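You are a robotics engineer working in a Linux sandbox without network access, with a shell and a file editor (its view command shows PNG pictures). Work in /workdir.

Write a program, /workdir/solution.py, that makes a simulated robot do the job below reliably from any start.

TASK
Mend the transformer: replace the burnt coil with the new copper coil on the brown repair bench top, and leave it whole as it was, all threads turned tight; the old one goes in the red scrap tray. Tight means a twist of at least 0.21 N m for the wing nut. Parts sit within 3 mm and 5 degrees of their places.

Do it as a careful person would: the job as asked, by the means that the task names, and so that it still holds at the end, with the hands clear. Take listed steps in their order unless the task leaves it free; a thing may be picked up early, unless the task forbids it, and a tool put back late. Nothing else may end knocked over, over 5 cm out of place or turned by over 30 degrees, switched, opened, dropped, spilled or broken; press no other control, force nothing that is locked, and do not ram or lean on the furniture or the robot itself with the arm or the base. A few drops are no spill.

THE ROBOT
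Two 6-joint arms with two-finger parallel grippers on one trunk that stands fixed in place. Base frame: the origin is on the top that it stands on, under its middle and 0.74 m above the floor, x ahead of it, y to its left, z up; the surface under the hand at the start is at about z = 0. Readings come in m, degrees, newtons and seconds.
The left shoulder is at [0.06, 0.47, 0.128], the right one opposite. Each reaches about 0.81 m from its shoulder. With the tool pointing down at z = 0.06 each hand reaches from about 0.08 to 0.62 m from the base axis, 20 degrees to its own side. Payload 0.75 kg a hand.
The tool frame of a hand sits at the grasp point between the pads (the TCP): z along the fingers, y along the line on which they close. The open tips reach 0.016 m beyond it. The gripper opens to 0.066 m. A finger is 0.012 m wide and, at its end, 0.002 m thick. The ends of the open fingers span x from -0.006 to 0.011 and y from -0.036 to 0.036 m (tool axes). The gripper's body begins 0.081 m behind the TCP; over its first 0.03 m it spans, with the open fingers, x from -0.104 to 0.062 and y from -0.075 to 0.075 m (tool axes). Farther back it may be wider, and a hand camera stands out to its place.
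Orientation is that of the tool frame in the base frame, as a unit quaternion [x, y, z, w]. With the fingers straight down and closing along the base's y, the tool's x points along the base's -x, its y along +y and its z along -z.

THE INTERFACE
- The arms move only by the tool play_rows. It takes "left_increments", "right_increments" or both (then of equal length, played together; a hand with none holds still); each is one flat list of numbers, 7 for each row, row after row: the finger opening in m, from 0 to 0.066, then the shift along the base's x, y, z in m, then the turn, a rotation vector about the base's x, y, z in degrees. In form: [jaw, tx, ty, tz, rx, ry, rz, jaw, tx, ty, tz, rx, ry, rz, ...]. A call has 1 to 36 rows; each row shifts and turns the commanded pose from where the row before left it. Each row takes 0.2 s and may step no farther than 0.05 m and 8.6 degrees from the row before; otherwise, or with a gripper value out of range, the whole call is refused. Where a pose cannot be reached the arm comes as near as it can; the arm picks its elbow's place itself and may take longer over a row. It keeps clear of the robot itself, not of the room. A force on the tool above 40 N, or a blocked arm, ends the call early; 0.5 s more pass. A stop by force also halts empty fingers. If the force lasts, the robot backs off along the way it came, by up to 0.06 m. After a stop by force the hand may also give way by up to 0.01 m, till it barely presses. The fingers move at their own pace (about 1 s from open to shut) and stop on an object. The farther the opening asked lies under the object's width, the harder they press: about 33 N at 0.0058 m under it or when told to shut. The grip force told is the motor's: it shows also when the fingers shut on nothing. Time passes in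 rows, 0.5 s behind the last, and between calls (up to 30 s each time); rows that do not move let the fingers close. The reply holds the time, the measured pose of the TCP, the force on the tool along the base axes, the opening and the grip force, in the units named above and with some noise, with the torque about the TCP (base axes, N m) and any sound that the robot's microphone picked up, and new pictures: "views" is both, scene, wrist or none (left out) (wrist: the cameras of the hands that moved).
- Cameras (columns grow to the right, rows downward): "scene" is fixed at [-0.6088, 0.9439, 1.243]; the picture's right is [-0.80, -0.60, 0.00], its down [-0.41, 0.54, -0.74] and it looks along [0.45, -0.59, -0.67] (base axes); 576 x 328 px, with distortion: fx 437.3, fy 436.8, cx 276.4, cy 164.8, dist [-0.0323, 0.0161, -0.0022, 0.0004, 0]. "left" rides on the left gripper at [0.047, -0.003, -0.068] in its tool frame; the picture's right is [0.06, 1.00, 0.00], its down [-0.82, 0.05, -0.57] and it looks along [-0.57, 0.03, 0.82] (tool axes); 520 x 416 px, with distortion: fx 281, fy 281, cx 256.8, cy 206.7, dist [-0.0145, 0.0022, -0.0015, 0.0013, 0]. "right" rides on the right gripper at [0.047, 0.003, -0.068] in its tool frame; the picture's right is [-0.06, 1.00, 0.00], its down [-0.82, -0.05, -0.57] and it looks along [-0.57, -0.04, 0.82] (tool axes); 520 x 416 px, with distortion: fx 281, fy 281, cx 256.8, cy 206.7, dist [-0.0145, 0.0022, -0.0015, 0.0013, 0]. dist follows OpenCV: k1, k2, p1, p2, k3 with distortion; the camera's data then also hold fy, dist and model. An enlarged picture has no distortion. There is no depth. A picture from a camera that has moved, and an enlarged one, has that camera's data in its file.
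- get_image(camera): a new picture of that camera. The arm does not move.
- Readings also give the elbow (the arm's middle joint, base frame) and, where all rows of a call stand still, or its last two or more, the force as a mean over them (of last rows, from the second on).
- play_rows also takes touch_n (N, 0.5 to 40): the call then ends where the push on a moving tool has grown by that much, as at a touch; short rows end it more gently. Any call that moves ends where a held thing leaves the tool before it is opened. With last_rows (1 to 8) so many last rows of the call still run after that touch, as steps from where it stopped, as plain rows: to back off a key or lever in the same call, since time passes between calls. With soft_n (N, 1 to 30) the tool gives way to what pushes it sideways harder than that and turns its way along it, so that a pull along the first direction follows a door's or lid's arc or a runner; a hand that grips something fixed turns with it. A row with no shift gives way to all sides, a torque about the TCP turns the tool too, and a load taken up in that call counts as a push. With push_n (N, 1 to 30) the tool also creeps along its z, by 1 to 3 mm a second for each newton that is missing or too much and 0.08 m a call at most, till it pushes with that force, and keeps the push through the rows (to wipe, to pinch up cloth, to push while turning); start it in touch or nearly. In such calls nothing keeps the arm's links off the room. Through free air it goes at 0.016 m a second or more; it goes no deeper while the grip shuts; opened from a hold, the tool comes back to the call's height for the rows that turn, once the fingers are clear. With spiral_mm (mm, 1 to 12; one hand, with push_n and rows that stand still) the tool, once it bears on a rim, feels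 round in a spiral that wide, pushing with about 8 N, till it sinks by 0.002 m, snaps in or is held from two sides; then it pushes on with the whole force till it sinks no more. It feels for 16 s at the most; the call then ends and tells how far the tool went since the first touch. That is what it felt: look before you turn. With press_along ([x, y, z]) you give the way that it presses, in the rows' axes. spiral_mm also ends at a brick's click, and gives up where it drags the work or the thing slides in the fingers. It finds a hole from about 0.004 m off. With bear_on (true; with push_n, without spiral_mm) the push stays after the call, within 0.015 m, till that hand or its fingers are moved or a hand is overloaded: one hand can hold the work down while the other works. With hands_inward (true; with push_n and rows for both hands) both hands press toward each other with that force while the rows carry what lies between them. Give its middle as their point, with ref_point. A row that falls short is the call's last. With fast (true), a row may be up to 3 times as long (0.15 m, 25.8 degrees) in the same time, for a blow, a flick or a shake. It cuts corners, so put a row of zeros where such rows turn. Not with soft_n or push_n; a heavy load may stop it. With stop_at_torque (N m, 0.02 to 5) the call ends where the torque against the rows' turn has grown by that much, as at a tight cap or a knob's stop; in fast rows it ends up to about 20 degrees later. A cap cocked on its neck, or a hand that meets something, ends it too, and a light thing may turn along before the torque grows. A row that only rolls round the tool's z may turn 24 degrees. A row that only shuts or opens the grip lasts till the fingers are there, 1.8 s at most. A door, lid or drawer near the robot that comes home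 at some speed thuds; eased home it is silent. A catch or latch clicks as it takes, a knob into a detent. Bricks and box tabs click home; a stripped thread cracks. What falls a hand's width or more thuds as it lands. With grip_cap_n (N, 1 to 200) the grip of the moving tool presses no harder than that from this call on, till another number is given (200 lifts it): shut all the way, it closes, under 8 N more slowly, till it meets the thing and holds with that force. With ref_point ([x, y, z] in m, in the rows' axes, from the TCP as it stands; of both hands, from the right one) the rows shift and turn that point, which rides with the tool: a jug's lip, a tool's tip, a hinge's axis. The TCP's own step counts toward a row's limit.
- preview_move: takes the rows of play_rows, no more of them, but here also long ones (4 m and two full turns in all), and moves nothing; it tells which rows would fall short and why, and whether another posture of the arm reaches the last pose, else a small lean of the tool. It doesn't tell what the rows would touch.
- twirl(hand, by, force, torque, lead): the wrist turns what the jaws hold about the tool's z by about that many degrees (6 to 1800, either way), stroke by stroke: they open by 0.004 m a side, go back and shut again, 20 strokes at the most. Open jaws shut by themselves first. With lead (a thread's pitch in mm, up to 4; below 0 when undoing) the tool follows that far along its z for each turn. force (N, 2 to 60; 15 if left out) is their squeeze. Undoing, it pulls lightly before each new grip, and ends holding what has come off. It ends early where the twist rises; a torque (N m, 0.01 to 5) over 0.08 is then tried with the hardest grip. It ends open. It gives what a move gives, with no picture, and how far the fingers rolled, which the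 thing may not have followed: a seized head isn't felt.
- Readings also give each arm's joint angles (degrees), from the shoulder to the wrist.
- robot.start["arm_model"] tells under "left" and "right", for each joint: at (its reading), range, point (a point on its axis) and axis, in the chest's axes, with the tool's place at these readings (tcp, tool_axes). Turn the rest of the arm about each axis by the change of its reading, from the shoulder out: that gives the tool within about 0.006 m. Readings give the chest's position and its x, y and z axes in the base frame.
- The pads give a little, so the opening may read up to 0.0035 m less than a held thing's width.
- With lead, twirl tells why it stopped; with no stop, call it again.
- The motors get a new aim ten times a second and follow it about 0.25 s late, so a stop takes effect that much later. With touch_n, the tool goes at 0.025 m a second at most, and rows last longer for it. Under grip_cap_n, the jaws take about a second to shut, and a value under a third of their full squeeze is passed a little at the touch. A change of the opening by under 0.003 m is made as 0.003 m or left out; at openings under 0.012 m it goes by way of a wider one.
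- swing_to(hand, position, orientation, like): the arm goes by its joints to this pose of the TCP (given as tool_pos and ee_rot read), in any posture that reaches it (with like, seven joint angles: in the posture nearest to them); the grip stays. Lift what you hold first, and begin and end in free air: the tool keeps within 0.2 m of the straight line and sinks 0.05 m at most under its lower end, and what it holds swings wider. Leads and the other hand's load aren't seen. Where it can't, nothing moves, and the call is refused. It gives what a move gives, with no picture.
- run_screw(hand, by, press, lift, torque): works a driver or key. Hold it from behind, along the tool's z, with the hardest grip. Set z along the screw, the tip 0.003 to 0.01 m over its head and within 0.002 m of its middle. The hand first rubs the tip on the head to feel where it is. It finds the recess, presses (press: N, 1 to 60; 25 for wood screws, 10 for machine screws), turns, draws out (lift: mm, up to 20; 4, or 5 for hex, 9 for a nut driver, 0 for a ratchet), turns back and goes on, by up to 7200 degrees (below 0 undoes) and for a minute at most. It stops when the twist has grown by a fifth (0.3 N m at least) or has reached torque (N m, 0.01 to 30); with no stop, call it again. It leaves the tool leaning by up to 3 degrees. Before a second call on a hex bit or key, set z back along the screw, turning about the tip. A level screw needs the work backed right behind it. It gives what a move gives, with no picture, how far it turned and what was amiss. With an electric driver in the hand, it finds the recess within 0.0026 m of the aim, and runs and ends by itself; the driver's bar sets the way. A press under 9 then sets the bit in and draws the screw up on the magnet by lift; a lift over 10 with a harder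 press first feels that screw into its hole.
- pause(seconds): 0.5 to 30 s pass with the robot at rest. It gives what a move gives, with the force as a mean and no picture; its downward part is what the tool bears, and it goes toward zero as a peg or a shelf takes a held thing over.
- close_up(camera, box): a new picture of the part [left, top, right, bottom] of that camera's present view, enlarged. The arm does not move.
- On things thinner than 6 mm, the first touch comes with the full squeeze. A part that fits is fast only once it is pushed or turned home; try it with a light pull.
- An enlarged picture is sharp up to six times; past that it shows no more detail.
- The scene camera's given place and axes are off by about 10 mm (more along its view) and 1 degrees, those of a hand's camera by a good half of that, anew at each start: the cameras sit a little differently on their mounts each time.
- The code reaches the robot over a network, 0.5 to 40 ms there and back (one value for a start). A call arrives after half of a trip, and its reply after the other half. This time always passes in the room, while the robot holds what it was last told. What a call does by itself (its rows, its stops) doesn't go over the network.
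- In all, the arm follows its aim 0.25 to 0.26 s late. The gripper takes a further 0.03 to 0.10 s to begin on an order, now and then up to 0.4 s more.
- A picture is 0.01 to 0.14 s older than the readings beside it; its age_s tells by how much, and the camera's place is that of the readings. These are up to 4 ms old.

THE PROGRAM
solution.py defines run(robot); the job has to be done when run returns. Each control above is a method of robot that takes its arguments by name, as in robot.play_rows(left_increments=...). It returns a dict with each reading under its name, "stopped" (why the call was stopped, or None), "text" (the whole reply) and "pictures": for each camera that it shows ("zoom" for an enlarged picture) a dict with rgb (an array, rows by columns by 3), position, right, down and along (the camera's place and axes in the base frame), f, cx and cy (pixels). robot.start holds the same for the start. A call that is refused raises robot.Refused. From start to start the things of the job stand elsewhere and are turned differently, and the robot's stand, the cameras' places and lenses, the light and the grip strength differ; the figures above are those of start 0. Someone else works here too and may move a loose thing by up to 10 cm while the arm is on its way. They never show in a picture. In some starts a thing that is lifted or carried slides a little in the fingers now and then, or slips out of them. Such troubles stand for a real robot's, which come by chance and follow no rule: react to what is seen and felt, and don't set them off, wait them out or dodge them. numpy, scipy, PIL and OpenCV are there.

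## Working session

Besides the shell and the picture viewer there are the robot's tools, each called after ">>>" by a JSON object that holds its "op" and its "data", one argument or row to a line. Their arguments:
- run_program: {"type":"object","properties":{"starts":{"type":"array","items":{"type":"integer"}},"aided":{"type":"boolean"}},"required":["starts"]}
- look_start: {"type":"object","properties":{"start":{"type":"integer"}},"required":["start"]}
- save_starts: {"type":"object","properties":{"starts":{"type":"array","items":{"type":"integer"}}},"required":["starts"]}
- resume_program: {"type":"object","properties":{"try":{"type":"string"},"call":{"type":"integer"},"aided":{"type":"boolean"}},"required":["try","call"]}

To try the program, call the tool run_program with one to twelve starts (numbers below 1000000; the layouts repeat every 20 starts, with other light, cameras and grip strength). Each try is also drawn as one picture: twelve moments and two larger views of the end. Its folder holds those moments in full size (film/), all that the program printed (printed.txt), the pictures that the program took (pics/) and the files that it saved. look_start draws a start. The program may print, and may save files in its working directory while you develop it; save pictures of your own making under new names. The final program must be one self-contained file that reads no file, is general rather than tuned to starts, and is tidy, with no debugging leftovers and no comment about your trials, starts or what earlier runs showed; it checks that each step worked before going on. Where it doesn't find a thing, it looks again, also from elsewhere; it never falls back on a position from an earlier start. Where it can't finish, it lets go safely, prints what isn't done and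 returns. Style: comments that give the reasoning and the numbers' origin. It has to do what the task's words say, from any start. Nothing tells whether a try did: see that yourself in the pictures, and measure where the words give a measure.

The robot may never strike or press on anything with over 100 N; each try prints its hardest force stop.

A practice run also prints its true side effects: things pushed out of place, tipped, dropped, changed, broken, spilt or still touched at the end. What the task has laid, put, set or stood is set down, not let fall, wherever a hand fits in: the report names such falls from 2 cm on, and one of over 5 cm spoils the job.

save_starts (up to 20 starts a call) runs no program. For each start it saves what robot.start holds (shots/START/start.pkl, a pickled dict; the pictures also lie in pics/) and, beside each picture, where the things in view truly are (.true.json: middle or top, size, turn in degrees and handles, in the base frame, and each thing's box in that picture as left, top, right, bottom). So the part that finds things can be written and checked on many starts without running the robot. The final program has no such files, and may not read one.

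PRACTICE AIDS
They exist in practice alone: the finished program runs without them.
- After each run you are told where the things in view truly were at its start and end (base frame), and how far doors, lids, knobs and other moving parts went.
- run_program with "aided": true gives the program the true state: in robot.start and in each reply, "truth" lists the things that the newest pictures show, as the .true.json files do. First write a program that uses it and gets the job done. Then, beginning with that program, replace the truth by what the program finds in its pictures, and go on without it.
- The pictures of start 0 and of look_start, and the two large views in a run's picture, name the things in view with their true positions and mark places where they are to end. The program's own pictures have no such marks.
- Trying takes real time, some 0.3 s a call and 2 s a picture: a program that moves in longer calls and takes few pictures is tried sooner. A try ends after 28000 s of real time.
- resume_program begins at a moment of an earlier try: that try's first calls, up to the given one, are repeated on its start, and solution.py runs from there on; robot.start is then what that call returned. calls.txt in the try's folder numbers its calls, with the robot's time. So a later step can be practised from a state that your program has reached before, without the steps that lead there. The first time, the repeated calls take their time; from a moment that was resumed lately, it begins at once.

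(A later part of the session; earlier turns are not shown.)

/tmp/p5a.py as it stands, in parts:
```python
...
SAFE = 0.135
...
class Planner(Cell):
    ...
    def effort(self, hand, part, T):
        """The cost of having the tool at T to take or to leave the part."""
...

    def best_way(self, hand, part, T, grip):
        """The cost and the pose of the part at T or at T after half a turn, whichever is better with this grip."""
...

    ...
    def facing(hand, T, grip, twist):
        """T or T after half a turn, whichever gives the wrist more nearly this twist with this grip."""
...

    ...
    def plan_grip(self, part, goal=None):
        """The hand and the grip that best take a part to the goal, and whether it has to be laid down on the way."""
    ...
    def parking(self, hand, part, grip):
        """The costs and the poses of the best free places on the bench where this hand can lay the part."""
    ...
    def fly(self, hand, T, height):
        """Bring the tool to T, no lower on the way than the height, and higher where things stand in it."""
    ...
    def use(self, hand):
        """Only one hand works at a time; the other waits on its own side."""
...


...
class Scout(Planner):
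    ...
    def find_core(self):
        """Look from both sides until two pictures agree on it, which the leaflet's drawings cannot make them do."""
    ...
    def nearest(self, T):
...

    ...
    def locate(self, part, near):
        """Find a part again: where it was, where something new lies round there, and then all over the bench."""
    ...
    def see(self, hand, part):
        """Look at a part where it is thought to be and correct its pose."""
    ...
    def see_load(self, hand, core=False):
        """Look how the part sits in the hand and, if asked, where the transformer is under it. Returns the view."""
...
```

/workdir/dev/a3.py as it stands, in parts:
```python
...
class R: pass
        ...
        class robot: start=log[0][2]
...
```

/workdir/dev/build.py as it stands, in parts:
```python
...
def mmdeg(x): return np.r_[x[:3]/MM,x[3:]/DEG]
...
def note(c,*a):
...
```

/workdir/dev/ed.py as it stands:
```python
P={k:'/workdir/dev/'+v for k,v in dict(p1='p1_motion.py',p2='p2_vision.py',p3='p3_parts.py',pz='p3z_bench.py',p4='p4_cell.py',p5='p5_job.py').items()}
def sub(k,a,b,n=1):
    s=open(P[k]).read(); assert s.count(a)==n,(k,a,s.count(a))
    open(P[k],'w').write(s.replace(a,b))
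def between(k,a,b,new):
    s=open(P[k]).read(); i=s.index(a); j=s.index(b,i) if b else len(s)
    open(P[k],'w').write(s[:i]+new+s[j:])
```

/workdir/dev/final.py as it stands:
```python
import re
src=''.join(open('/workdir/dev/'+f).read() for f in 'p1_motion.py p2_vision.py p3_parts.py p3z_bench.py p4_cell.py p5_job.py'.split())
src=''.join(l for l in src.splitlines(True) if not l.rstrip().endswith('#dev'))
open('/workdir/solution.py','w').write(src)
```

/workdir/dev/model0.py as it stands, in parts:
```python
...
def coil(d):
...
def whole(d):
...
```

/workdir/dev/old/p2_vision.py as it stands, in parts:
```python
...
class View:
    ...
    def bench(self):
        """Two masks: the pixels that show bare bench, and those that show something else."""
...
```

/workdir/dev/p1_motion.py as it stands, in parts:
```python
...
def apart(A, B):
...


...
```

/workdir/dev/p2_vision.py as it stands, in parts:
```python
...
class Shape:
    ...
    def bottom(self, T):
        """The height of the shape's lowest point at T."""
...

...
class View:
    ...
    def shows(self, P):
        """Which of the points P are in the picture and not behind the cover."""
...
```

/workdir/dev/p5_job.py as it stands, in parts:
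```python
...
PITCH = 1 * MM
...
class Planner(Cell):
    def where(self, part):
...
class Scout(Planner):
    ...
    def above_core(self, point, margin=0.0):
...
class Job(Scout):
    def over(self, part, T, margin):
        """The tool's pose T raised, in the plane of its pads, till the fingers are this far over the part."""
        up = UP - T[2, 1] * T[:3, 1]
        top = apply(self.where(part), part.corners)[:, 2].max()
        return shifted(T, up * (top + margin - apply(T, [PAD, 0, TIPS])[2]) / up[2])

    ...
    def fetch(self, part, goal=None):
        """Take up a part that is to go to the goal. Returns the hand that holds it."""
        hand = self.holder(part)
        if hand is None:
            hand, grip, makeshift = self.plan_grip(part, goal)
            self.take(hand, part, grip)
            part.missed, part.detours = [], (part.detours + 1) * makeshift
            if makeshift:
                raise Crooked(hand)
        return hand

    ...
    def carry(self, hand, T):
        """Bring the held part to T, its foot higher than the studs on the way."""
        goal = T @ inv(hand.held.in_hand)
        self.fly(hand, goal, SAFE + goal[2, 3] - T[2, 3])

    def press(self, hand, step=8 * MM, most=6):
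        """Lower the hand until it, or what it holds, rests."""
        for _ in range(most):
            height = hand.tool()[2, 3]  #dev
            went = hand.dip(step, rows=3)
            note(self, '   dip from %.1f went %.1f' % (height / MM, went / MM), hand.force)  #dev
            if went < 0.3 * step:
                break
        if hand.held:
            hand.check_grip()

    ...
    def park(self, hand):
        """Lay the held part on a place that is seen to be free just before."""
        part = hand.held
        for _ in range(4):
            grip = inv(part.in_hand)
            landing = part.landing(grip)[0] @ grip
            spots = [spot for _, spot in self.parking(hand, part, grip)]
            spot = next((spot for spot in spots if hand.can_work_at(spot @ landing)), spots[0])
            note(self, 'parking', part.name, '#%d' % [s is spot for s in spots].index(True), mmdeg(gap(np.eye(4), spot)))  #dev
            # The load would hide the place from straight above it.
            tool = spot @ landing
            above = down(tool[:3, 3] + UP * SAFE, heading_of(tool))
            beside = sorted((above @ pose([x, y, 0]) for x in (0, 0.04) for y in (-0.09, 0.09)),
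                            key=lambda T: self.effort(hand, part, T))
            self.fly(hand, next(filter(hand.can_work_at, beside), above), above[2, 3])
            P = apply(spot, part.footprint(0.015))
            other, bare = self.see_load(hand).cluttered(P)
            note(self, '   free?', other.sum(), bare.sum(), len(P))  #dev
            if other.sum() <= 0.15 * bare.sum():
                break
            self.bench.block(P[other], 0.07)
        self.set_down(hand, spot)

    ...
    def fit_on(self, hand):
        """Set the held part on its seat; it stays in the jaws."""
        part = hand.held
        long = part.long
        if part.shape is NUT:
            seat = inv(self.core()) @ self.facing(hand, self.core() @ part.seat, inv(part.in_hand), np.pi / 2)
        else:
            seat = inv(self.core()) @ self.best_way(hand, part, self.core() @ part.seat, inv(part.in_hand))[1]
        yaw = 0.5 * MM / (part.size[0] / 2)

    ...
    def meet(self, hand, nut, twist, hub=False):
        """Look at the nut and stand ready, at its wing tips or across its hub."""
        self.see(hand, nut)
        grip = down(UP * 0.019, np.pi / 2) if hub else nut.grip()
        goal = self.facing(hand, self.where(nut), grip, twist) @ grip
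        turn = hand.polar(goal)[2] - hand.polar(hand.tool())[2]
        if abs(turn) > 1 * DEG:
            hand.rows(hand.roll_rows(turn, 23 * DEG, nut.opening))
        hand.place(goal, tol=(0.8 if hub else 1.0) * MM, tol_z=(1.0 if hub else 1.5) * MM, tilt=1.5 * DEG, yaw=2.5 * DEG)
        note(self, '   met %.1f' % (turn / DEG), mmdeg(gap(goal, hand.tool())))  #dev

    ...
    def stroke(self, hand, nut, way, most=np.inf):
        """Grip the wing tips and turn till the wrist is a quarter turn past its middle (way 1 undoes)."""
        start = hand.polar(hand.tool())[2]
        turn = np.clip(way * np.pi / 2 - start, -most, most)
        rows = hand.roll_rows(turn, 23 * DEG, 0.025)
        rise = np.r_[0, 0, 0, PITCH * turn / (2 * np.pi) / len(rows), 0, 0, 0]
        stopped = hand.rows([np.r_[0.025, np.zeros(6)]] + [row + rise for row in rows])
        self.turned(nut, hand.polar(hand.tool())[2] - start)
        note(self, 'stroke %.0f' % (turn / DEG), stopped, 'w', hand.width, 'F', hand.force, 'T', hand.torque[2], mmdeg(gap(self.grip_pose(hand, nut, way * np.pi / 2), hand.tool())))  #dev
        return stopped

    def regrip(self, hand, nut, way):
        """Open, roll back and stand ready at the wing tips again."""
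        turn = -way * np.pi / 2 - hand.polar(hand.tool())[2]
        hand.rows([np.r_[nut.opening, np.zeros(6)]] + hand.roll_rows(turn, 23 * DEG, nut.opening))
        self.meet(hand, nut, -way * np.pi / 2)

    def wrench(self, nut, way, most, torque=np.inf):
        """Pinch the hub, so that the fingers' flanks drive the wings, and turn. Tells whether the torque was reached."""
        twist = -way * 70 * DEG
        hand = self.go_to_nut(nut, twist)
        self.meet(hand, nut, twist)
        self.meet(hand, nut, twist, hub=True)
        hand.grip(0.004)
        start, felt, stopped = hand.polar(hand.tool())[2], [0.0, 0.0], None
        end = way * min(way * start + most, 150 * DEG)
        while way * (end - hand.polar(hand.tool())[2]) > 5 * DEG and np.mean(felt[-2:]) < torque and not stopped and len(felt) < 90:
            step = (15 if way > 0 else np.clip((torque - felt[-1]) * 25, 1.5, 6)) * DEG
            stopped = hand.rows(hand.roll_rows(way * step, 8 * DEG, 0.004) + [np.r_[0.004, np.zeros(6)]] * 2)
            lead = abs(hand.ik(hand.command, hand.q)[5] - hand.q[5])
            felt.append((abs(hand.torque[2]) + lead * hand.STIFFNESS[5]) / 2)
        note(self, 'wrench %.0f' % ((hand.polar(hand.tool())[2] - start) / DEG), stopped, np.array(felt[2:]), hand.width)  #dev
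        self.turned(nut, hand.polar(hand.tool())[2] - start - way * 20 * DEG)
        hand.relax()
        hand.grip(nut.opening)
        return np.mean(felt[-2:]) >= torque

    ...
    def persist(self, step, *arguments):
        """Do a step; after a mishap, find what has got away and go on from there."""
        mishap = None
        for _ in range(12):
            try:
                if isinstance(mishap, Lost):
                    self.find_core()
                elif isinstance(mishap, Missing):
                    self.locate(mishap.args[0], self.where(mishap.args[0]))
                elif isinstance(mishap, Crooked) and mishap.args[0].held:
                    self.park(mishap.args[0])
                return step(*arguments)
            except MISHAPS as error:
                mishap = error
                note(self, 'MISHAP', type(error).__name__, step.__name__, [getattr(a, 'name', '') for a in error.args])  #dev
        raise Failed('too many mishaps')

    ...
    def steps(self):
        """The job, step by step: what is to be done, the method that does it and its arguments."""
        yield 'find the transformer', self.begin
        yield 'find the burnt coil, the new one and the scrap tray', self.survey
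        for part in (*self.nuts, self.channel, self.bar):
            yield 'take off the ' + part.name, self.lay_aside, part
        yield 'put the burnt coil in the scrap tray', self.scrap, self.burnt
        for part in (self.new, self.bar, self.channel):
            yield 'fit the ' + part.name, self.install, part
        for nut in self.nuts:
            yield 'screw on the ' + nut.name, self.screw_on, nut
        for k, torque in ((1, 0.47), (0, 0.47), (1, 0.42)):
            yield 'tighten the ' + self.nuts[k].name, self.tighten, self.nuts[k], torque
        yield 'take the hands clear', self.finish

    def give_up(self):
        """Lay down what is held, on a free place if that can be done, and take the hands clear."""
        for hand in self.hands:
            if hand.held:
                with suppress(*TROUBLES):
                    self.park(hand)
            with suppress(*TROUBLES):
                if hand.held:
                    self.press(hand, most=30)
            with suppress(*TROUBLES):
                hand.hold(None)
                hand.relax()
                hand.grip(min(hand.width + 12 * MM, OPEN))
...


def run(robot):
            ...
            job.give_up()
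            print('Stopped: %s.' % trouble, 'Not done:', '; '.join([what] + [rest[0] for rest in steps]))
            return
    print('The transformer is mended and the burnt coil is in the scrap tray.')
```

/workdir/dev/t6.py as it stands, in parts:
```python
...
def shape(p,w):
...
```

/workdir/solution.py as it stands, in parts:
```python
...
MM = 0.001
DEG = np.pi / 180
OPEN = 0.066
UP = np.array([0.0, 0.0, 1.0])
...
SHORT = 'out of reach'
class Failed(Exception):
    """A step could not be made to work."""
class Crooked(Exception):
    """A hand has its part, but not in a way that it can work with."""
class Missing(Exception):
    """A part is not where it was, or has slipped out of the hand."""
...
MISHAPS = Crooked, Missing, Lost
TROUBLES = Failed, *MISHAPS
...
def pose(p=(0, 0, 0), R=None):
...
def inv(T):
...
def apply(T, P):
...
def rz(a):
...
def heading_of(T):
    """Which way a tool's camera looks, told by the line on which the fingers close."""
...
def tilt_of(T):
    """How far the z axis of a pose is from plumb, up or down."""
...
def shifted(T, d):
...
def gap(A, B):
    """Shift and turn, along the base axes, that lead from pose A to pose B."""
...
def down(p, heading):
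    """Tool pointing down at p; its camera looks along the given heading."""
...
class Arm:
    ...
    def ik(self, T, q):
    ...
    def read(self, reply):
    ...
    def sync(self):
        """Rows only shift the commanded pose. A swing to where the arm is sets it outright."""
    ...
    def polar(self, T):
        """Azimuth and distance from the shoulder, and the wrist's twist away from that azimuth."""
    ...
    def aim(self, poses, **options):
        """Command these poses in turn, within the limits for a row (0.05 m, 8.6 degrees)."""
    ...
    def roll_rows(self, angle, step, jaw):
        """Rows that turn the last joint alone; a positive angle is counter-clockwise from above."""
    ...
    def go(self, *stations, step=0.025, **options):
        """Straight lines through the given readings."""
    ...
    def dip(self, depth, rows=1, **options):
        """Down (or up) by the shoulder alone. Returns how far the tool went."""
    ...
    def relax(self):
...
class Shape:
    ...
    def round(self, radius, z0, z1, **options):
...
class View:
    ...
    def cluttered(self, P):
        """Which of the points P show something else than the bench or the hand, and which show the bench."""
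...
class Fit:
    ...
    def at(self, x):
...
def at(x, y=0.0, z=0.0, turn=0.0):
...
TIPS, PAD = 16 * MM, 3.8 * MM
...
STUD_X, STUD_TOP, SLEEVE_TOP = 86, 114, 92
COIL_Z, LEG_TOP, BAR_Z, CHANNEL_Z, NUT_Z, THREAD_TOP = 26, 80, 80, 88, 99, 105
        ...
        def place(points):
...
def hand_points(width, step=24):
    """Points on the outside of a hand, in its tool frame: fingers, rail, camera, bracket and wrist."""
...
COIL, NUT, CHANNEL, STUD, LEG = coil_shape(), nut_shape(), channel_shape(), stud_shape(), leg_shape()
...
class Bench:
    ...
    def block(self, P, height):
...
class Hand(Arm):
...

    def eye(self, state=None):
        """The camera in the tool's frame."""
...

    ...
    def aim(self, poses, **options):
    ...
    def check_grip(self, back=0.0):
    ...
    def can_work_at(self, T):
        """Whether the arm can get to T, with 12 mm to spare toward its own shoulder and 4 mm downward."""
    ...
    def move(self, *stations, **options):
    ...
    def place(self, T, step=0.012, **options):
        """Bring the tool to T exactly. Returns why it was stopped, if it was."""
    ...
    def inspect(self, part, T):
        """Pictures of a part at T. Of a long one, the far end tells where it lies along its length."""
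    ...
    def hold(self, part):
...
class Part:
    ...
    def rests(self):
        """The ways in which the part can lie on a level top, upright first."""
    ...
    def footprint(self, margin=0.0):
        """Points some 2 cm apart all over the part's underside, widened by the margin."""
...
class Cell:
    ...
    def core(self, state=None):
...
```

```bash
cd /workdir; cat > /tmp/p5b.py <<'EOF'


# ---------------------------------------------------------------- handling

class Fitter(Scout):
    """Takes parts up, lays them down and fits them."""

    def holder(self, part):
        return next((hand for hand in self.hands if hand.held is part), None)

    def over(self, part, T, margin):
        """The tool's pose T raised, in the plane of its pads, till the fingers are this far over the part."""
        up = UP - T[2, 1] * T[:3, 1]
        top = apply(self.where(part), part.corners)[:, 2].max()
        return shifted(T, up * (top + margin - apply(T, [PAD, 0, TIPS])[2]) / up[2])

    def take(self, hand, part, grip):
        """Come down on the part, with two looks on the way in case it has been moved, and lift it."""
        hand.jaw = part.opening
        self.fly(hand, self.over(part, self.where(part) @ grip, 0.037), SAFE + 0.03)
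        self.see(hand, part)
        stopped = hand.place(self.over(part, self.where(part) @ grip, 0.012),
                             tol=1.5 * MM, tol_z=3 * MM, tilt=1.5 * DEG, yaw=1.5 * DEG)
        self.see(hand, part)
        goal = self.where(part) @ grip
        # No fingertip may be sent below what the part lies on.
        floor = part.shape.bottom(self.where(part)) + 1.5 * MM
        goal = shifted(goal, UP * max(floor - apply(goal, hand_points(part.opening))[:, 2].min(), 0))
        stopped = stopped or hand.place(goal, tol=0.9 * MM, tol_z=1.3 * MM)
        arrived = stopped in (None, SHORT) and apart(goal, hand.tool()) < 4 * MM
        if arrived and part.shape is NUT and tilt_of(self.where(part)) > 45 * DEG:
            # One wing of a lying nut is flat on the bench, so the fingertips have to be there too.
            self.press(hand, 4 * MM, 3)
            hand.relax()
        # The full squeeze comes at 5.8 mm under the width; the pads then read up to 3.5 mm less than that width.
        width = np.ptp(part.shape.points @ grip[:3, 1])
        if arrived:
            hand.grip(width - 9 * MM)
        note(self, 'gripped', part.name, stopped, hand.width, hand.squeeze, mmdeg(gap(goal, hand.tool())))  #dev
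        if not arrived or not width - 5 * MM < hand.width < width + 2 * MM:
            part.missed.append(goal)
            self.let_go(hand, part)
            raise Missing(part)
        self.lift(hand, part)

    def fetch(self, part, goal=None):
        """Take up a part that is to go to the goal. Returns the hand that holds it."""
        hand = self.holder(part)
        if hand is None:
            hand, grip, makeshift = self.plan_grip(part, goal)
            self.take(hand, part, grip)
            part.missed, part.detours = [], (part.detours + 1) * makeshift
            if makeshift:
                raise Crooked(hand)
        return hand

    def lift(self, hand, part):
        """Raise the part in the jaws slowly and straight up, until it is clear of its guide."""
        T = self.where(part)
        rise = 0.03 if part.fitted is None else max(part.entry - T[2, 3], 0) + 0.012
        part.in_hand = inv(hand.tool()) @ T
        part.fitted, part.T, part.moved = None, None, True
        hand.hold(part)
        hand.check_grip()
        start = hand.tool()  #dev
        hand.move(shifted(hand.tool(), UP * rise), step=0.006)
        note(self, 'lifted', mmdeg(gap(start, hand.tool())), 'F', hand.force)  #dev
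        self.see_load(hand)

    def carry(self, hand, T):
        """Bring the held part to T, its foot higher than the studs on the way."""
        goal = T @ inv(hand.held.in_hand)
        self.fly(hand, goal, SAFE + goal[2, 3] - T[2, 3])

    def press(self, hand, step=8 * MM, most=6):
        """Lower the hand until it, or what it holds, rests."""
        for _ in range(most):
            height = hand.tool()[2, 3]  #dev
            went = hand.dip(step, rows=3)
            note(self, '   dip from %.1f went %.1f' % (height / MM, went / MM), hand.force)  #dev
            if went < 0.3 * step:
                break
        if hand.held:
            hand.check_grip()

    def let_go(self, hand, part):
        hand.hold(None)
        hand.relax()
        hand.grip(part.opening)
        hand.move(self.over(part, hand.tool(), 0.015), step=0.008)

    def set_down(self, hand, spot):
        """Lower the held part on the spot till it rests, let go, and look where it is."""
        part = hand.held
        self.carry(hand, shifted(spot @ part.landing(inv(part.in_hand))[0], UP * 0.04))
        self.see_load(hand)
        touch, rest = part.landing(inv(part.in_hand))
        hand.place(shifted(spot @ touch, UP * 0.008) @ inv(part.in_hand),
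                   tol=4 * MM, tol_z=3 * MM, tilt=1.5 * DEG, yaw=3 * DEG)
        self.press(hand)
        part.T = hand.tool() @ part.in_hand @ inv(touch) @ rest
        self.let_go(hand, part)
        self.see(hand, part)

    def park(self, hand):
        """Lay the held part on a place that is seen to be free just before."""
        part = hand.held
        for _ in range(4):
            grip = inv(part.in_hand)
            landing = part.landing(grip)[0] @ grip
            spots = [spot for _, spot in self.parking(hand, part, grip)]
            spot = next((spot for spot in spots if hand.can_work_at(spot @ landing)), spots[0])
            note(self, 'parking', part.name, '#%d' % [s is spot for s in spots].index(True), mmdeg(gap(np.eye(4), spot)))  #dev
            # The load would hide the place from straight above it.
            tool = spot @ landing
            above = down(tool[:3, 3] + UP * SAFE, heading_of(tool))
            beside = sorted((above @ pose([x, y, 0]) for x in (0, 0.04) for y in (-0.09, 0.09)),
                            key=lambda T: self.effort(hand, part, T))
            self.fly(hand, next(filter(hand.can_work_at, beside), above), above[2, 3])
            P = apply(spot, part.footprint(0.015))
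            other, bare = self.see_load(hand).cluttered(P)
            note(self, '   free?', other.sum(), bare.sum(), len(P))  #dev
            # A few odd points may be glints or the edges of shadows.
            if other.sum() <= 0.15 * bare.sum():
                break
            self.bench.block(P[other], 0.07)
        self.set_down(hand, spot)

    def fit_on(self, hand):
        """Set the held part on its seat; it stays in the jaws."""
        part = hand.held
        seat = self.core() @ part.seat
        if part.shape is NUT:
            # The wrist is wound up, ready for the first stroke.
            seat = inv(self.core()) @ self.facing(hand, seat, inv(part.in_hand), np.pi / 2)
        else:
            seat = inv(self.core()) @ self.best_way(hand, part, seat, inv(part.in_hand))[1]
        # The part may be off by half of its play of 1 mm, at its ends too.
        yaw = 0.5 * MM / (part.size[0] / 2)
        bounds = [0.5 * MM, 0.5 * MM, 2.5 * MM, 1.5 * DEG, 1.5 * DEG, 1.4 * yaw]

        def over(z, aside=(0, 0), turn=0.0):
            return self.core() @ pose([seat[0, 3] + aside[0], seat[1, 3] + aside[1], z], seat) @ at(0, turn=turn)

        def bring(T, tol, yaw=yaw):
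            hand.place(T @ inv(part.in_hand), tol=tol, yaw=yaw, point=part.in_hand[:3, 3])

        # A long part hides the transformer under it, so the hand takes its bearings with the part held crosswise.
        high = max(part.entry, STUD_TOP * MM * part.long) + 0.01
        self.carry(hand, over(high, turn=45 * DEG * part.long))
        self.see_load(hand, core=True)
        if part.long:
            bring(over(high, turn=-45 * DEG), 2 * MM, yaw=5 * DEG)
            self.see_load(hand, core=True)
            bring(over(high), 1 * MM)
        # Line it up just over its guide and try; if it will not go in, try again, and then all round.
        for aside in np.array([(0, 0), (0, 0), (1, 0), (-1, 0), (0, 1), (0, -1), (2, 0), (-2, 0)]) * MM:
            for _ in range(3):
                bring(over(part.entry + 3.5 * MM, aside), 0.35 * MM)
                self.see_load(hand, core=part is not self.channel)
                error = gap(hand.tool() @ part.in_hand, over(part.entry + 3.5 * MM, aside))
                note(self, 'align', mmdeg(error))  #dev
                if np.all(np.abs(error) < bounds):
                    break
            if self.enters(hand):
                break
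        else:
            raise Crooked(hand)
        if part.shape is NUT:
            # It is pressed lightly on the start of the thread.
            height = (inv(self.core()) @ hand.tool() @ part.in_hand)[2, 3]
            hand.dip(max(height - (THREAD_TOP - 1.5) * MM, 0.5 * MM), rows=2)
            part.fitted = inv(self.core()) @ over(THREAD_TOP * MM)
        else:
            hand.move(over(seat[2, 3] + 2 * MM) @ inv(part.in_hand), step=0.005)
            note(self, 'down', mmdeg(gap(over(seat[2, 3]), hand.tool() @ part.in_hand)), hand.force)  #dev
            self.press(hand)
            part.fitted = seat
        note(self, 'rests', mmdeg(gap(over(seat[2, 3]), hand.tool() @ part.in_hand)))  #dev

    def enters(self, hand):
        """Lower the held part softly from just over its guide. Tells whether it went on; if not, it is raised again."""
        part = hand.held
        before = part.in_hand
        hand.dip(11 * MM, rows=4)
        if part.long:
            self.see_load(hand)
        # Caught at one end, a long part swivels between the pads while its middle goes on down.
        now = inv(self.core()) @ hand.tool() @ part.in_hand
        caught = min(abs(gap(before, part.in_hand)[4]), abs(now[2, 0])) * part.size[0] / 2
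        note(self, 'entered', (part.entry - now[2, 3] - caught) / MM, caught / MM, hand.force)  #dev
        if part.entry - now[2, 3] - caught > 3 * MM:
            return True
        hand.dip(-6 * MM)
        if part.long and abs(part.in_hand[2, 0]) > np.sin(12 * DEG):
            raise Crooked(hand)
        return False

    @staticmethod
    def seated(part):
        """Whether the part is within the task's 3 mm of its seat, at its ends too (2.2 mm each way make 3.1)."""
        if part.fitted is None:
            return False
        off = inv(part.seat) @ part.fitted
        along, across, up = np.abs(off[:3, 3]) + np.abs([0, off[1, 0], off[2, 0]]) * part.size[0] / 2
        return along < 2.2 * MM and across < 2.2 * MM and up < 3 * MM


# ---------------------------------------------------------------- the wing nuts
#
# The fingers spin a free nut by its wing tips, half a turn a stroke. The true tool axis is off the
# wrist's, and the arm drifts as it rolls, so the hand centres itself by sight before each stroke.

class Turner(Fitter):
    """Turns the wing nuts. A way of 1 undoes, one of -1 tightens."""

    # Openings that give the full squeeze on the wing tips (33 mm) and on the hub (13 mm).
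    ON_WINGS, ON_HUB = 0.025, 0.004

    @staticmethod
    def rise(nut):
        """How far the nut is above its seat."""
        return nut.fitted[2, 3] - nut.seat[2, 3]

    @staticmethod
    def turned(nut, turn):
        nut.fitted = pose(UP * PITCH * turn / (2 * np.pi)) @ nut.fitted @ pose(R=rz(turn))

    def meet(self, hand, nut, twist, hub=False):
        """Look at the nut and stand ready, at its wing tips or across its hub, with about this twist of the wrist."""
        self.see(hand, nut)
        # At the hub, the fingertips stay 3 mm above the nut's underside.
        grip = down(UP * (TIPS + 3 * MM), np.pi / 2) if hub else nut.grip()
        goal = self.facing(hand, self.where(nut), grip, twist) @ grip
        turn = hand.polar(goal)[2] - hand.twist()
        if abs(turn) > 1 * DEG:
            hand.rows(hand.roll_rows(turn, nut.opening))
        tol, tol_z = (0.8 * MM, 1.0 * MM) if hub else (1.0 * MM, 1.5 * MM)
        hand.place(goal, tol=tol, tol_z=tol_z, tilt=1.5 * DEG, yaw=2.5 * DEG)
        note(self, '   met %.1f' % (turn / DEG), mmdeg(gap(goal, hand.tool())))  #dev

    def go_to_nut(self, nut, twist):
        """Bring the nearer hand to the wing tips of a nut on its stud. Returns that hand."""
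        hand = self.nearest(self.where(nut))
        self.use(hand)
        hand.jaw = nut.opening
        if np.linalg.norm(gap(hand.tool(), self.where(nut))[:2]) > 0.01:
            goal = self.facing(hand, self.where(nut), nut.grip(), twist) @ nut.grip()
            self.fly(hand, shifted(goal, UP * 0.028), SAFE + 0.02)
        self.meet(hand, nut, twist)
        return hand

    def stroke(self, hand, nut, way, most=np.inf):
        """Grip the wing tips and turn, following the thread, till the wrist is a quarter turn past its middle."""
        start = hand.twist()
        turn = np.clip(way * np.pi / 2 - start, -most, most)
        rows = hand.roll_rows(turn, self.ON_WINGS)
        lead = np.r_[0, 0, 0, PITCH * turn / (2 * np.pi) / len(rows), 0, 0, 0]
        stopped = hand.rows([np.r_[self.ON_WINGS, np.zeros(6)]] + [row + lead for row in rows])
        self.turned(nut, hand.twist() - start)
        note(self, 'stroke %.0f' % (turn / DEG), stopped, 'w', hand.width, 'F', hand.force, 'T', hand.torque[2])  #dev
        return stopped

    def regrip(self, hand, nut, way):
        """Open, roll back and stand ready at the wing tips again."""
        back = -way * np.pi / 2
        hand.rows([np.r_[nut.opening, np.zeros(6)]] + hand.roll_rows(back - hand.twist(), nut.opening))
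        self.meet(hand, nut, back)

    def wrench(self, nut, way, most, torque=np.inf):
        """Pinch the hub, so that the fingers' flanks drive the wings, and turn. Tells whether the torque was reached.

        This bears far more twist than the grip on the wing tips, which holds by friction alone.
        """
        hand = self.go_to_nut(nut, -way * 70 * DEG)
        self.meet(hand, nut, -way * 70 * DEG, hub=True)
        hand.grip(self.ON_HUB)
        start, felt = hand.twist(), [0.0, 0.0]
        end = way * min(way * start + most, 150 * DEG)
        for _ in range(88):
            if way * (end - hand.twist()) < 5 * DEG or np.mean(felt[-2:]) >= torque:
                break
            # The steps shrink as the torque nears, so that it is not passed by much and the thread stays whole.
            step = (15 if way > 0 else np.clip((torque - felt[-1]) * 25, 1.5, 6)) * DEG
            at_rest = [np.r_[self.ON_HUB, np.zeros(6)]] * 2
            stopped = hand.rows(hand.roll_rows(way * step, self.ON_HUB, 8 * DEG) + at_rest)
            # The torque is told twice, by its noisy reading and by how far the last joint lags.
            lag = abs(hand.ik(hand.command, hand.q)[5] - hand.q[5])
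            felt.append((abs(hand.torque[2]) + lag * hand.STIFFNESS[5]) / 2)
            if stopped:
                break
        note(self, 'wrench %.0f' % ((hand.twist() - start) / DEG), np.array(felt[2:]), hand.width)  #dev
        # The fingers turn by some 20 degrees before they meet the wings.
        self.turned(nut, hand.twist() - start - way * 20 * DEG)
        hand.relax()
        hand.grip(nut.opening)
        return np.mean(felt[-2:]) >= torque

    def unscrew(self, nut):
        """Break the nut loose, spin it until it comes up with a light pull, and lift it off."""
        if not nut.moved and self.rise(nut) < 0.3 * MM:
            self.wrench(nut, 1, 130 * DEG)
        hand = self.go_to_nut(nut, -np.pi / 2)
        # The thread holds for 6 mm, that is 12 strokes; the pulls begin three strokes early.
        for _ in range(30):
            stopped = self.stroke(hand, nut, 1)
            if not stopped and self.rise(nut) > 4.5 * MM:
                before = hand.command
                rose = -hand.dip(-7 * MM)
                note(self, '   tug', rose / MM, hand.force)  #dev
                if rose > 3.5 * MM:
                    nut.fitted = pose(UP * rose) @ nut.fitted
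                    self.lift(hand, nut)
                    return
                hand.aim([before])
            self.regrip(hand, nut, 1)
        raise Failed('the %s does not come off' % nut.name)

    def screw_on(self, nut):
        """Set the nut on its stud, unless it is there, and spin it down until it is seen to be nearly home."""
        if nut.fitted is None:
            hand = self.fetch(nut, self.core() @ nut.seat)
            self.fit_on(hand)
            hand.hold(None)
        else:
            hand = self.go_to_nut(nut, np.pi / 2)
        for _ in range(30):
            left = (self.rise(nut) - 0.1 * MM) / PITCH * 2 * np.pi
            if left < 15 * DEG:
                return
            self.stroke(hand, nut, -1, left)
            self.regrip(hand, nut, -1)
        raise Failed('the %s does not go down' % nut.name)

    def tighten(self, nut, torque):
        """Turn the nut to this torque. That counts only where it is home, and not jammed on the way."""
        for _ in range(5):
            if nut.fitted is None or self.rise(nut) > 0.8 * MM:
                self.screw_on(nut)
            if self.wrench(nut, -1, 2 * np.pi, torque) and self.rise(nut) < 0.8 * MM:
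                return
        raise Failed('the %s does not get tight' % nut.name)


# ---------------------------------------------------------------- the job

class Job(Turner):
    """The steps. Each looks at how things stand first, so that it can be begun again after a mishap."""

    # The torque that is felt includes up to 0.15 N m of the wrist's friction. So 0.47 leaves half as
    # much again as the task's 0.21, and 0.42 is enough to check a nut without driving it much further.
    TIGHT, STILL_TIGHT = 0.47, 0.42

    def steps(self):
        """The job, step by step: what is to be done, the method that does it and its arguments."""
        yield 'find the transformer', self.begin
        yield 'find the burnt coil, the new one and the scrap tray', self.survey
        for part in (*self.nuts, self.channel, self.bar):
            yield 'take off the ' + part.name, self.lay_aside, part
        yield 'put the burnt coil in the scrap tray', self.scrap, self.burnt
        for part in (self.new, self.bar, self.channel):
            yield 'fit the ' + part.name, self.install, part
        for nut in self.nuts:
            yield 'screw on the ' + nut.name, self.screw_on, nut
        for nut in reversed(self.nuts):
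            yield 'tighten the ' + nut.name, self.tighten, nut, self.TIGHT
        # Drawing down one end of the channel can ease the other.
        yield 'check the ' + self.nuts[1].name, self.tighten, self.nuts[1], self.STILL_TIGHT
        yield 'take the hands clear', self.finish

    def begin(self):
        for hand in self.hands:
            hand.sync()
            hand.go(shifted(hand.T, [-0.02, 0, 0.04]))
        self.find_core()

    def lay_aside(self, part):
        if part.fitted is not None and part.shape is NUT:
            self.unscrew(part)
        elif not self.holder(part) and self.above_core(self.where(part)[:3, 3], 0.02):
            self.fetch(part)
        if self.holder(part):
            self.park(self.holder(part))

    def scrapped(self, coil):
        """Whether the coil is in the tray: a coil there has its middle 2 cm or more from the walls."""
        if coil.T is None:
            return False
        middle = apply(inv(self.tray.T) @ coil.T, coil.centre)
        return bool(np.all(np.abs(middle[:2]) < self.tray.size[:2] / 2 - 0.02))

    def scrap(self, coil):
        if self.scrapped(coil):
            return
        hand = self.fetch(coil, shifted(self.tray.T, UP * 0.03))

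        def in_tray():
            T = pose([*self.tray.T[:2, 3], 4 * MM], rz(hand.polar(self.tray.T)[0]))
            return self.facing(hand, T, inv(coil.in_hand), 0.0)

        # The tray is loose too, so it is looked at before and after, from where all of its rim shows.
        self.carry(hand, shifted(in_tray(), UP * 0.17))
        self.see(hand, self.tray)
        self.set_down(hand, in_tray())
        self.fly(hand, shifted(hand.tool(), UP * 0.1), 0.0)
        self.see(hand, self.tray)
        if not self.scrapped(coil):
            raise Crooked(hand)

    def install(self, part):
        if self.seated(part):
            return
        hand = self.fetch(part, self.core() @ part.seat)
        self.fit_on(hand)
        self.let_go(hand, part)
        self.see(hand, part)
        if not self.seated(part):
            raise Crooked(hand)

    def finish(self):
        for hand in self.hands:
            self.rest(hand)

    def persist(self, step, *arguments):
        """Do a step; after a mishap, find what has got away, or lay down what is held badly, and begin it again."""
        mishap = None
        for _ in range(12):
            try:
                if isinstance(mishap, Lost):
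                    self.find_core()
                elif isinstance(mishap, Missing):
                    self.locate(mishap.args[0], self.where(mishap.args[0]))
                elif isinstance(mishap, Crooked) and mishap.args[0].held:
                    self.park(mishap.args[0])
                return step(*arguments)
            except MISHAPS as error:
                mishap = error
                note(self, 'MISHAP', type(error).__name__, step.__name__, [getattr(a, 'name', '') for a in error.args])  #dev
        raise Failed('too many mishaps')

    def give_up(self):
        """Lay down what is held, on a free place if that can be done, and take the hands clear."""
        troubles = *TROUBLES, self.robot.Refused
        for hand in self.hands:
            with suppress(*troubles):
                if hand.held:
                    self.park(hand)
            with suppress(*troubles):
                if hand.held:
                    self.press(hand, most=30)
            with suppress(*troubles):
                hand.hold(None)
                hand.relax()
                hand.grip(min(hand.width + 12 * MM, OPEN))
                self.rest(hand)


def run(robot):
    job = Job(robot)
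    steps = job.steps()
    for what, *step in steps:
        try:
            job.persist(*step)
        except (*TROUBLES, robot.Refused) as trouble:
            job.give_up()
            print('Stopped: %s.' % trouble, 'Not done:', '; '.join([what] + [later[0] for later in steps]))
            return
    print('The transformer is mended and the burnt coil is in the scrap tray.')
EOF
cat /tmp/p5a.py /tmp/p5b.py > dev/p5_job.py
cd dev; cat > /tmp/e1.py <<'EOF'
from ed import *
sub('p4','''    def eye(self, state=None):''','''    def twist(self):
        return self.polar(self.tool())[2]

    def eye(self, state=None):''')
EOF
PYTHONPATH=. python3 /tmp/e1.py; cd ..; python3 dev/final.py; wc -l solution.py; awk 'length>120{print FILENAME":"FNR": "length}' solution.py
cat > dev/lint.py <<'EOF'
import ast,builtins,sys,symtable,re
src=open('/workdir/solution.py').read(); tree=ast.parse(src)
g={}; exec(compile(src,'s','exec'),g)
def walk(t):
    for s in t.get_symbols():
        if s.is_global() and s.is_referenced() and s.get_name() not in g and not hasattr(builtins,s.get_name()): print('undefined',s.get_name(),t.get_name())
        if t.get_type()=='function' and s.is_local() and not s.is_referenced() and s.get_name() not in('_','self','.0'):
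            if not any(s.get_name() in [x.get_name() for x in c.get_symbols() if x.is_free()] for c in t.get_children()): print('unused',s.get_name(),t.get_name())
    for c in t.get_children(): walk(c)
walk(symtable.symtable(src,'s','exec'))
names=[n.name for n in ast.walk(tree) if isinstance(n,(ast.FunctionDef,ast.ClassDef))]+[k for k in g if not k.startswith('_')]
for n in sorted(set(names)):
    if len(re.findall(r'\b'+n+r'\b',src))<2: print('once',n)
stores={n.attr for n in ast.walk(tree) if isinstance(n,ast.Attribute) and isinstance(n.ctx,ast.Store)}
loads={n.attr for n in ast.walk(tree) if isinstance(n,ast.Attribute) and isinstance(n.ctx,ast.Load)}
print('stored, never read',stores-loads)
classattr={t.id for c in ast.walk(tree) if isinstance(c,ast.ClassDef) for a in c.body if isinstance(a,ast.Assign) for x in a.targets for t in ast.walk(x) if isinstance(t,ast.Name)}
import numpy as np,cv2
from scipy import ndimage
from scipy.spatial.transform import Rotation
ext=set(dir(np))|set(dir(np.ndarray))|set(dir(cv2))|set(dir(ndimage))|set(dir(Rotation))|set(dir(np.linalg))|set(dir(list))|set(dir(dict))|set(dir(str))|set(dir(np.random))|set(dir(np.random.Generator))
print('unknown attrs',loads-stores-set(names)-classattr-ext)
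# every call to an own function: do its arguments bind?
import inspect
defs={}
for c in g.values():
    if inspect.isclass(c) and c.__module__!='builtins' or inspect.isclass(c) and c.__name__ in names:
        for k,f in vars(c).items():
            if isinstance(f,staticmethod): defs.setdefault(k,[]).append((f.__func__,0))
            elif inspect.isfunction(f): defs.setdefault(k,[]).append((f,1))
for n in ast.walk(tree):
    if isinstance(n,ast.Call) and not any(isinstance(a,ast.Starred) for a in n.args):
        if isinstance(n.func,ast.Attribute) and n.func.attr in defs and n.func.attr not in ('round','add'): c=defs[n.func.attr]
        elif isinstance(n.func,ast.Name) and inspect.isfunction(g.get(n.func.id)): c=[(g[n.func.id],0)]
        else: continue
        def ok(f,k):
            try: (inspect.signature(f).bind_partial if any(w.arg is None for w in n.keywords) else inspect.signature(f).bind)(*[0]*(k+len(n.args)),**{w.arg:0 for w in n.keywords if w.arg}); return True
            except TypeError: return False
        if not any(ok(*x) for x in c): print('bad call',n.lineno,ast.unparse(n)[:80])
EOF
python3 dev/lint.py
```

```text
2280 solution.py
undefined x top
undefined y top
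unused turn dip
unused mask nudge
unused cut cost
unused R cost
unused x rounded
unused y rounded
unused radius rounded
unused z coil_shape
unused step grid
unused half hand_points
unused arc route
unused low route
unused hand best_way
unused grip best_way
unused goal grip_options
unused spread find_core
unused azimuth circle
unused radius circle
unused twist circle
unused labels strangers
unused channel shade
unused P shade
unused top perched
unused turns perched
unused lead stroke
stored, never read set()
unknown attrs {'stop', 'equations', 'args', 'Refused', 'start'}
bad call 560 np.where(self.inside(uv, 0), d, 0.8)
bad call 599 np.where((mid > left) & (mid >= right), contrast ** 2 / (contrast ** 2 + 0.05 **
bad call 568 np.where(e[:, 12] > 0, face1 != face2, face1 | face2)
bad call 604 np.where(merit > 0, np.take_along_axis(offset, top, 1), 0)
bad call 435 np.where(np.abs(rate) < 1e-12, 1e-12, rate)
bad call 486 np.where(inside[..., None], np.round(uv), 0)
bad call 436 np.where(rate < 0, t, 0)
bad call 437 np.where(rate >= 0, t, 1)
```

```bash
cd /workdir/dev; cat > /tmp/e1.py <<'EOF'
from ed import *
sub('p5','''at its ends too (2.2 mm each way make 3.1)."""''','''at its ends too: 2.1 mm each way come to that."""''')
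sub('p5','along < 2.2 * MM and across < 2.2 * MM','along < 2.1 * MM and across < 2.1 * MM')
EOF
PYTHONPATH=. python3 /tmp/e1.py; cd ..; python3 dev/final.py; mkdir -p dev/old/r049; cp dev/p[1-5]*.py solution.py dev/old/r049/; grep -h "off seat" runs/047_start*/notes.txt | grep -v "wing nut" | sed 's/.*off seat//' | tr -d '[]' | awk '{a=($1<0?-$1:$1); b=($2<0?-$2:$2); if(a>ma)ma=a; if(b>mb)mb=b} END{print NR,ma,mb}'
```

```text
112 2.05 0.86
```

>>> {"op": "run_program", "data": {
  "starts": [100,101,102,104,105,107,108]
}}

```text
start 100: the program ran to its end; ended at 1199 s after 858 calls; force stops 0; side effects: none; picture: runs/049_start100/film.png
truly, at the start (base frame, m): copper coil middle [0.155, 0.015, 0.056], turned -90.0 degrees; copper coil middle [0.031, -0.209, 0.03], turned -157.0 degrees; copper coil middle [0.155, -0.095, 0.056], turned -90.0 degrees; clamp channel middle [0.155, -0.04, 0.093], turned -90.0 degrees; wing nut middle [0.155, 0.046, 0.107], turned -90.0 degrees; wing nut middle [0.155, -0.126, 0.107], turned -90.0 degrees; burnt coil middle [0.155, -0.04, 0.056], turned -90.0 degrees; red scrap tray top [0.185, 0.235, 0.004], turned -90.0 degrees; leaflet middle [0.392, -0.133, 0.133], turned -88.0 degrees; transformer core middle [0.155, -0.04, 0.057], turned -90.0 degrees; red scrap tray middle [0.185, 0.235, 0.015], turned -90.0 degrees
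truly, at the end (base frame, m): copper coil middle [0.155, 0.015, 0.056], turned -90.0 degrees; copper coil middle [0.155, -0.04, 0.056], turned -90.0 degrees; copper coil middle [0.155, -0.095, 0.056], turned -90.0 degrees; clamp channel middle [0.155, -0.039, 0.093], turned -90.0 degrees; wing nut middle [0.155, 0.046, 0.107], turned -142.0 degrees; wing nut middle [0.155, -0.126, 0.107], turned 49.0 degrees; burnt coil middle [0.185, 0.239, 0.034], turned -60.0 degrees; red scrap tray top [0.185, 0.235, 0.004], turned -90.0 degrees; red scrap tray middle [0.185, 0.235, 0.015], turned -90.0 degrees; transformer core middle [0.155, -0.04, 0.057], turned -90.0 degrees; leaflet middle [0.392, -0.133, 0.133], turned -88.0 degrees
The transformer is mended and the burnt coil is in the scrap tray.

start 101: the program ran to its end; ended at 1170 s after 860 calls; force stops 0; side effects: none; picture: runs/049_start101/film.png
truly, at the start (base frame, m): copper coil middle [0.255, 0.065, 0.056], turned -90.0 degrees; copper coil middle [0.2, -0.216, 0.03], turned -18.0 degrees; copper coil middle [0.255, -0.045, 0.056], turned -90.0 degrees; laminated bar middle [0.255, 0.01, 0.088], turned -90.0 degrees; clamp channel middle [0.255, 0.01, 0.093], turned -90.0 degrees; wing nut middle [0.255, 0.096, 0.107], turned -90.0 degrees; wing nut middle [0.255, -0.076, 0.107], turned -90.0 degrees; burnt coil middle [0.255, 0.01, 0.056], turned -90.0 degrees; red scrap tray top [0.285, 0.285, 0.004], turned -90.0 degrees; red scrap tray middle [0.285, 0.285, 0.015], turned -90.0 degrees; transformer core middle [0.255, 0.01, 0.057], turned -90.0 degrees; leaflet middle [0.508, 0.052, 0.133], turned -94.0 degrees
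truly, at the end (base frame, m): copper coil middle [0.255, 0.065, 0.056], turned -90.0 degrees; copper coil middle [0.255, 0.011, 0.056], turned 90.0 degrees; copper coil middle [0.255, -0.045, 0.056], turned -90.0 degrees; laminated bar middle [0.254, 0.011, 0.088], turned -90.0 degrees; clamp channel middle [0.254, 0.011, 0.093], turned -90.0 degrees; wing nut middle [0.255, 0.096, 0.107], turned -150.0 degrees; wing nut middle [0.255, -0.076, 0.107], turned 39.0 degrees; burnt coil middle [0.283, 0.285, 0.034], turned -38.0 degrees; red scrap tray top [0.285, 0.285, 0.004], turned -90.0 degrees; yellow wound tooth middle [-0.015, -0.25, 0.034], turned -84.0 degrees; red scrap tray middle [0.285, 0.285, 0.015], turned -90.0 degrees; transformer core middle [0.255, 0.01, 0.057], turned -90.0 degrees
The transformer is mended and the burnt coil is in the scrap tray.

start 102: the program ran to its end; ended at 1316 s after 968 calls; force stops 0; side effects: none; picture: runs/049_start102/film.png
truly, at the start (base frame, m): copper coil middle [0.155, 0.015, 0.056], turned -90.0 degrees; copper coil middle [0.077, -0.316, 0.03], turned -47.0 degrees; copper coil middle [0.155, -0.095, 0.056], turned -90.0 degrees; clamp channel middle [0.155, -0.04, 0.093], turned -90.0 degrees; wing nut middle [0.155, 0.046, 0.107], turned -90.0 degrees; wing nut middle [0.155, -0.126, 0.107], turned -90.0 degrees; burnt coil middle [0.155, -0.04, 0.056], turned -90.0 degrees; red scrap tray top [0.185, 0.235, 0.004], turned -90.0 degrees; leaflet middle [0.4, -0.2, 0.133], turned -76.0 degrees; red scrap tray middle [0.185, 0.235, 0.015], turned -90.0 degrees; transformer core middle [0.155, -0.04, 0.057], turned -90.0 degrees
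truly, at the end (base frame, m): copper coil middle [0.155, 0.015, 0.056], turned -90.0 degrees; copper coil middle [0.155, -0.04, 0.056], turned -90.0 degrees; copper coil middle [0.155, -0.095, 0.056], turned -90.0 degrees; clamp channel middle [0.155, -0.041, 0.093], turned -90.0 degrees; wing nut middle [0.155, 0.046, 0.107], turned -155.0 degrees; wing nut middle [0.155, -0.126, 0.107], turned 50.0 degrees; burnt coil middle [0.187, 0.238, 0.034], turned -61.0 degrees; red scrap tray top [0.185, 0.235, 0.004], turned -90.0 degrees; red scrap tray middle [0.185, 0.235, 0.015], turned -90.0 degrees; leaflet middle [0.4, -0.2, 0.133], turned -76.0 degrees; transformer core middle [0.155, -0.04, 0.057], turned -90.0 degrees; yellow wound tooth middle [-0.115, -0.3, 0.034], turned -84.0 degrees
The transformer is mended and the burnt coil is in the scrap tray.

start 104: the program ran to its end; ended at 1176 s after 855 calls; force stops 0; side effects: none; picture: runs/049_start104/film.png
truly, at the start (base frame, m): copper coil middle [0.105, -0.035, 0.056], turned -90.0 degrees; copper coil middle [0.122, -0.266, 0.03], turned 55.0 degrees; copper coil middle [0.105, -0.145, 0.056], turned -90.0 degrees; clamp channel middle [0.105, -0.09, 0.093], turned -90.0 degrees; burnt coil middle [0.105, -0.09, 0.056], turned -90.0 degrees; red scrap tray top [0.135, 0.185, 0.004], turned -90.0 degrees; leaflet middle [0.305, -0.274, 0.133], turned -100.0 degrees
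truly, at the end (base frame, m): copper coil middle [0.105, -0.035, 0.056], turned -90.0 degrees; copper coil middle [0.105, -0.09, 0.056], turned 90.0 degrees; copper coil middle [0.105, -0.145, 0.056], turned -90.0 degrees; laminated bar middle [0.105, -0.09, 0.088], turned -90.0 degrees; clamp channel middle [0.104, -0.091, 0.093], turned -90.0 degrees; wing nut middle [0.105, -0.004, 0.107], turned 19.0 degrees; wing nut middle [0.105, -0.176, 0.107], turned 54.0 degrees; burnt coil middle [0.137, 0.182, 0.034], turned -76.0 degrees; red scrap tray top [0.135, 0.185, 0.004], turned -90.0 degrees; leaflet middle [0.303, -0.274, 0.133], turned -100.0 degrees; red scrap tray middle [0.135, 0.185, 0.015], turned -90.0 degrees; transformer core middle [0.105, -0.09, 0.057], turned -90.0 degrees; yellow wound tooth middle [-0.165, -0.35, 0.034], turned -84.0 degrees
The transformer is mended and the burnt coil is in the scrap tray.

start 105: the program ran to its end; ended at 1204 s after 890 calls; force stops 0; side effects: none; picture: runs/049_start105/film.png
truly, at the start (base frame, m): copper coil middle [0.205, 0.065, 0.056], turned -90.0 degrees; copper coil middle [0.317, -0.06, 0.03], turned -166.0 degrees; copper coil middle [0.205, -0.045, 0.056], turned -90.0 degrees; clamp channel middle [0.205, 0.01, 0.093], turned -90.0 degrees; wing nut middle [0.205, 0.096, 0.107], turned -90.0 degrees; wing nut middle [0.205, -0.076, 0.107], turned -90.0 degrees; burnt coil middle [0.205, 0.01, 0.056], turned -90.0 degrees; red scrap tray top [0.235, 0.285, 0.004], turned -90.0 degrees; leaflet middle [0.482, -0.03, 0.133], turned -83.0 degrees; transformer core middle [0.205, 0.01, 0.057], turned -90.0 degrees; red scrap tray middle [0.235, 0.285, 0.015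], turned -90.0 degrees
truly, at the end (base frame, m): copper coil middle [0.205, 0.065, 0.056], turned -90.0 degrees; copper coil middle [0.206, 0.01, 0.056], turned 90.0 degrees; copper coil middle [0.205, -0.045, 0.056], turned -90.0 degrees; clamp channel middle [0.206, 0.009, 0.093], turned -90.0 degrees; wing nut middle [0.205, 0.096, 0.107], turned -141.0 degrees; wing nut middle [0.205, -0.076, 0.107], turned 48.0 degrees; burnt coil middle [0.233, 0.289, 0.034], turned -49.0 degrees; red scrap tray top [0.235, 0.285, 0.004], turned -90.0 degrees; red scrap tray middle [0.235, 0.285, 0.015], turned -90.0 degrees; yellow wound tooth middle [-0.065, -0.25, 0.034], turned -84.0 degrees; transformer core middle [0.205, 0.01, 0.057], turned -90.0 degrees; leaflet middle [0.482, -0.03, 0.133], turned -83.0 degrees
The transformer is mended and the burnt coil is in the scrap tray.

start 107: the program ran to its end; ended at 1169 s after 846 calls; force stops 0; side effects: none; picture: runs/049_start107/film.png
truly, at the start (base frame, m): copper coil middle [0.205, 0.015, 0.056], turned -90.0 degrees; copper coil middle [0.097, -0.31, 0.03], turned 82.0 degrees; copper coil middle [0.205, -0.095, 0.056], turned -90.0 degrees; clamp channel middle [0.205, -0.04, 0.093], turned -90.0 degrees; wing nut middle [0.205, 0.046, 0.107], turned -90.0 degrees; wing nut middle [0.205, -0.126, 0.107], turned -90.0 degrees; burnt coil middle [0.205, -0.04, 0.056], turned -90.0 degrees; red scrap tray top [0.235, 0.235, 0.004], turned -90.0 degrees; leaflet middle [0.436, -0.092, 0.133], turned -101.0 degrees; red scrap tray middle [0.235, 0.235, 0.015], turned -90.0 degrees; transformer core middle [0.205, -0.04, 0.057], turned -90.0 degrees
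truly, at the end (base frame, m): copper coil middle [0.205, 0.015, 0.056], turned -90.0 degrees; copper coil middle [0.205, -0.04, 0.056], turned 90.0 degrees; copper coil middle [0.205, -0.095, 0.056], turned -90.0 degrees; clamp channel middle [0.206, -0.04, 0.093], turned -90.0 degrees; wing nut middle [0.205, 0.046, 0.107], turned -142.0 degrees; wing nut middle [0.205, -0.126, 0.107], turned -154.0 degrees; burnt coil middle [0.237, 0.236, 0.034], turned -54.0 degrees; red scrap tray top [0.235, 0.235, 0.004], turned -90.0 degrees; red scrap tray middle [0.235, 0.235, 0.015], turned -90.0 degrees; yellow wound tooth middle [-0.065, -0.3, 0.034], turned -84.0 degrees; transformer core middle [0.205, -0.04, 0.057], turned -90.0 degrees; leaflet middle [0.436, -0.092, 0.133], turned -101.0 degrees
The transformer is mended and the burnt coil is in the scrap tray.

start 108: the program ran to its end; ended at 1179 s after 850 calls; force stops 0; side effects: none; picture: runs/049_start108/film.png
truly, at the start (base frame, m): copper coil middle [0.155, 0.015, 0.056], turned -90.0 degrees; copper coil middle [-0.042, -0.162, 0.03], turned 56.0 degrees; copper coil middle [0.155, -0.095, 0.056], turned -90.0 degrees; clamp channel middle [0.155, -0.04, 0.093], turned -90.0 degrees; wing nut middle [0.155, 0.046, 0.107], turned -90.0 degrees; wing nut middle [0.155, -0.126, 0.107], turned -90.0 degrees; burnt coil middle [0.155, -0.04, 0.056], turned -90.0 degrees; red scrap tray top [0.185, 0.235, 0.004], turned -90.0 degrees; leaflet middle [0.448, 0.033, 0.133], turned -97.0 degrees; transformer core middle [0.155, -0.04, 0.057], turned -90.0 degrees; red scrap tray middle [0.185, 0.235, 0.015], turned -90.0 degrees
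truly, at the end (base frame, m): copper coil middle [0.155, 0.015, 0.056], turned -90.0 degrees; copper coil middle [0.155, -0.04, 0.056], turned 90.0 degrees; copper coil middle [0.155, -0.095, 0.056], turned -90.0 degrees; clamp channel middle [0.155, -0.04, 0.093], turned -90.0 degrees; wing nut middle [0.155, 0.046, 0.107], turned -164.0 degrees; wing nut middle [0.155, -0.126, 0.107], turned 52.0 degrees; burnt coil middle [0.185, 0.238, 0.034], turned -60.0 degrees; red scrap tray top [0.185, 0.235, 0.004], turned -90.0 degrees; red scrap tray middle [0.185, 0.235, 0.015], turned -90.0 degrees; transformer core middle [0.155, -0.04, 0.057], turned -90.0 degrees; leaflet middle [0.448, 0.033, 0.133], turned -97.0 degrees
The transformer is mended and the burnt coil is in the scrap tray.
```

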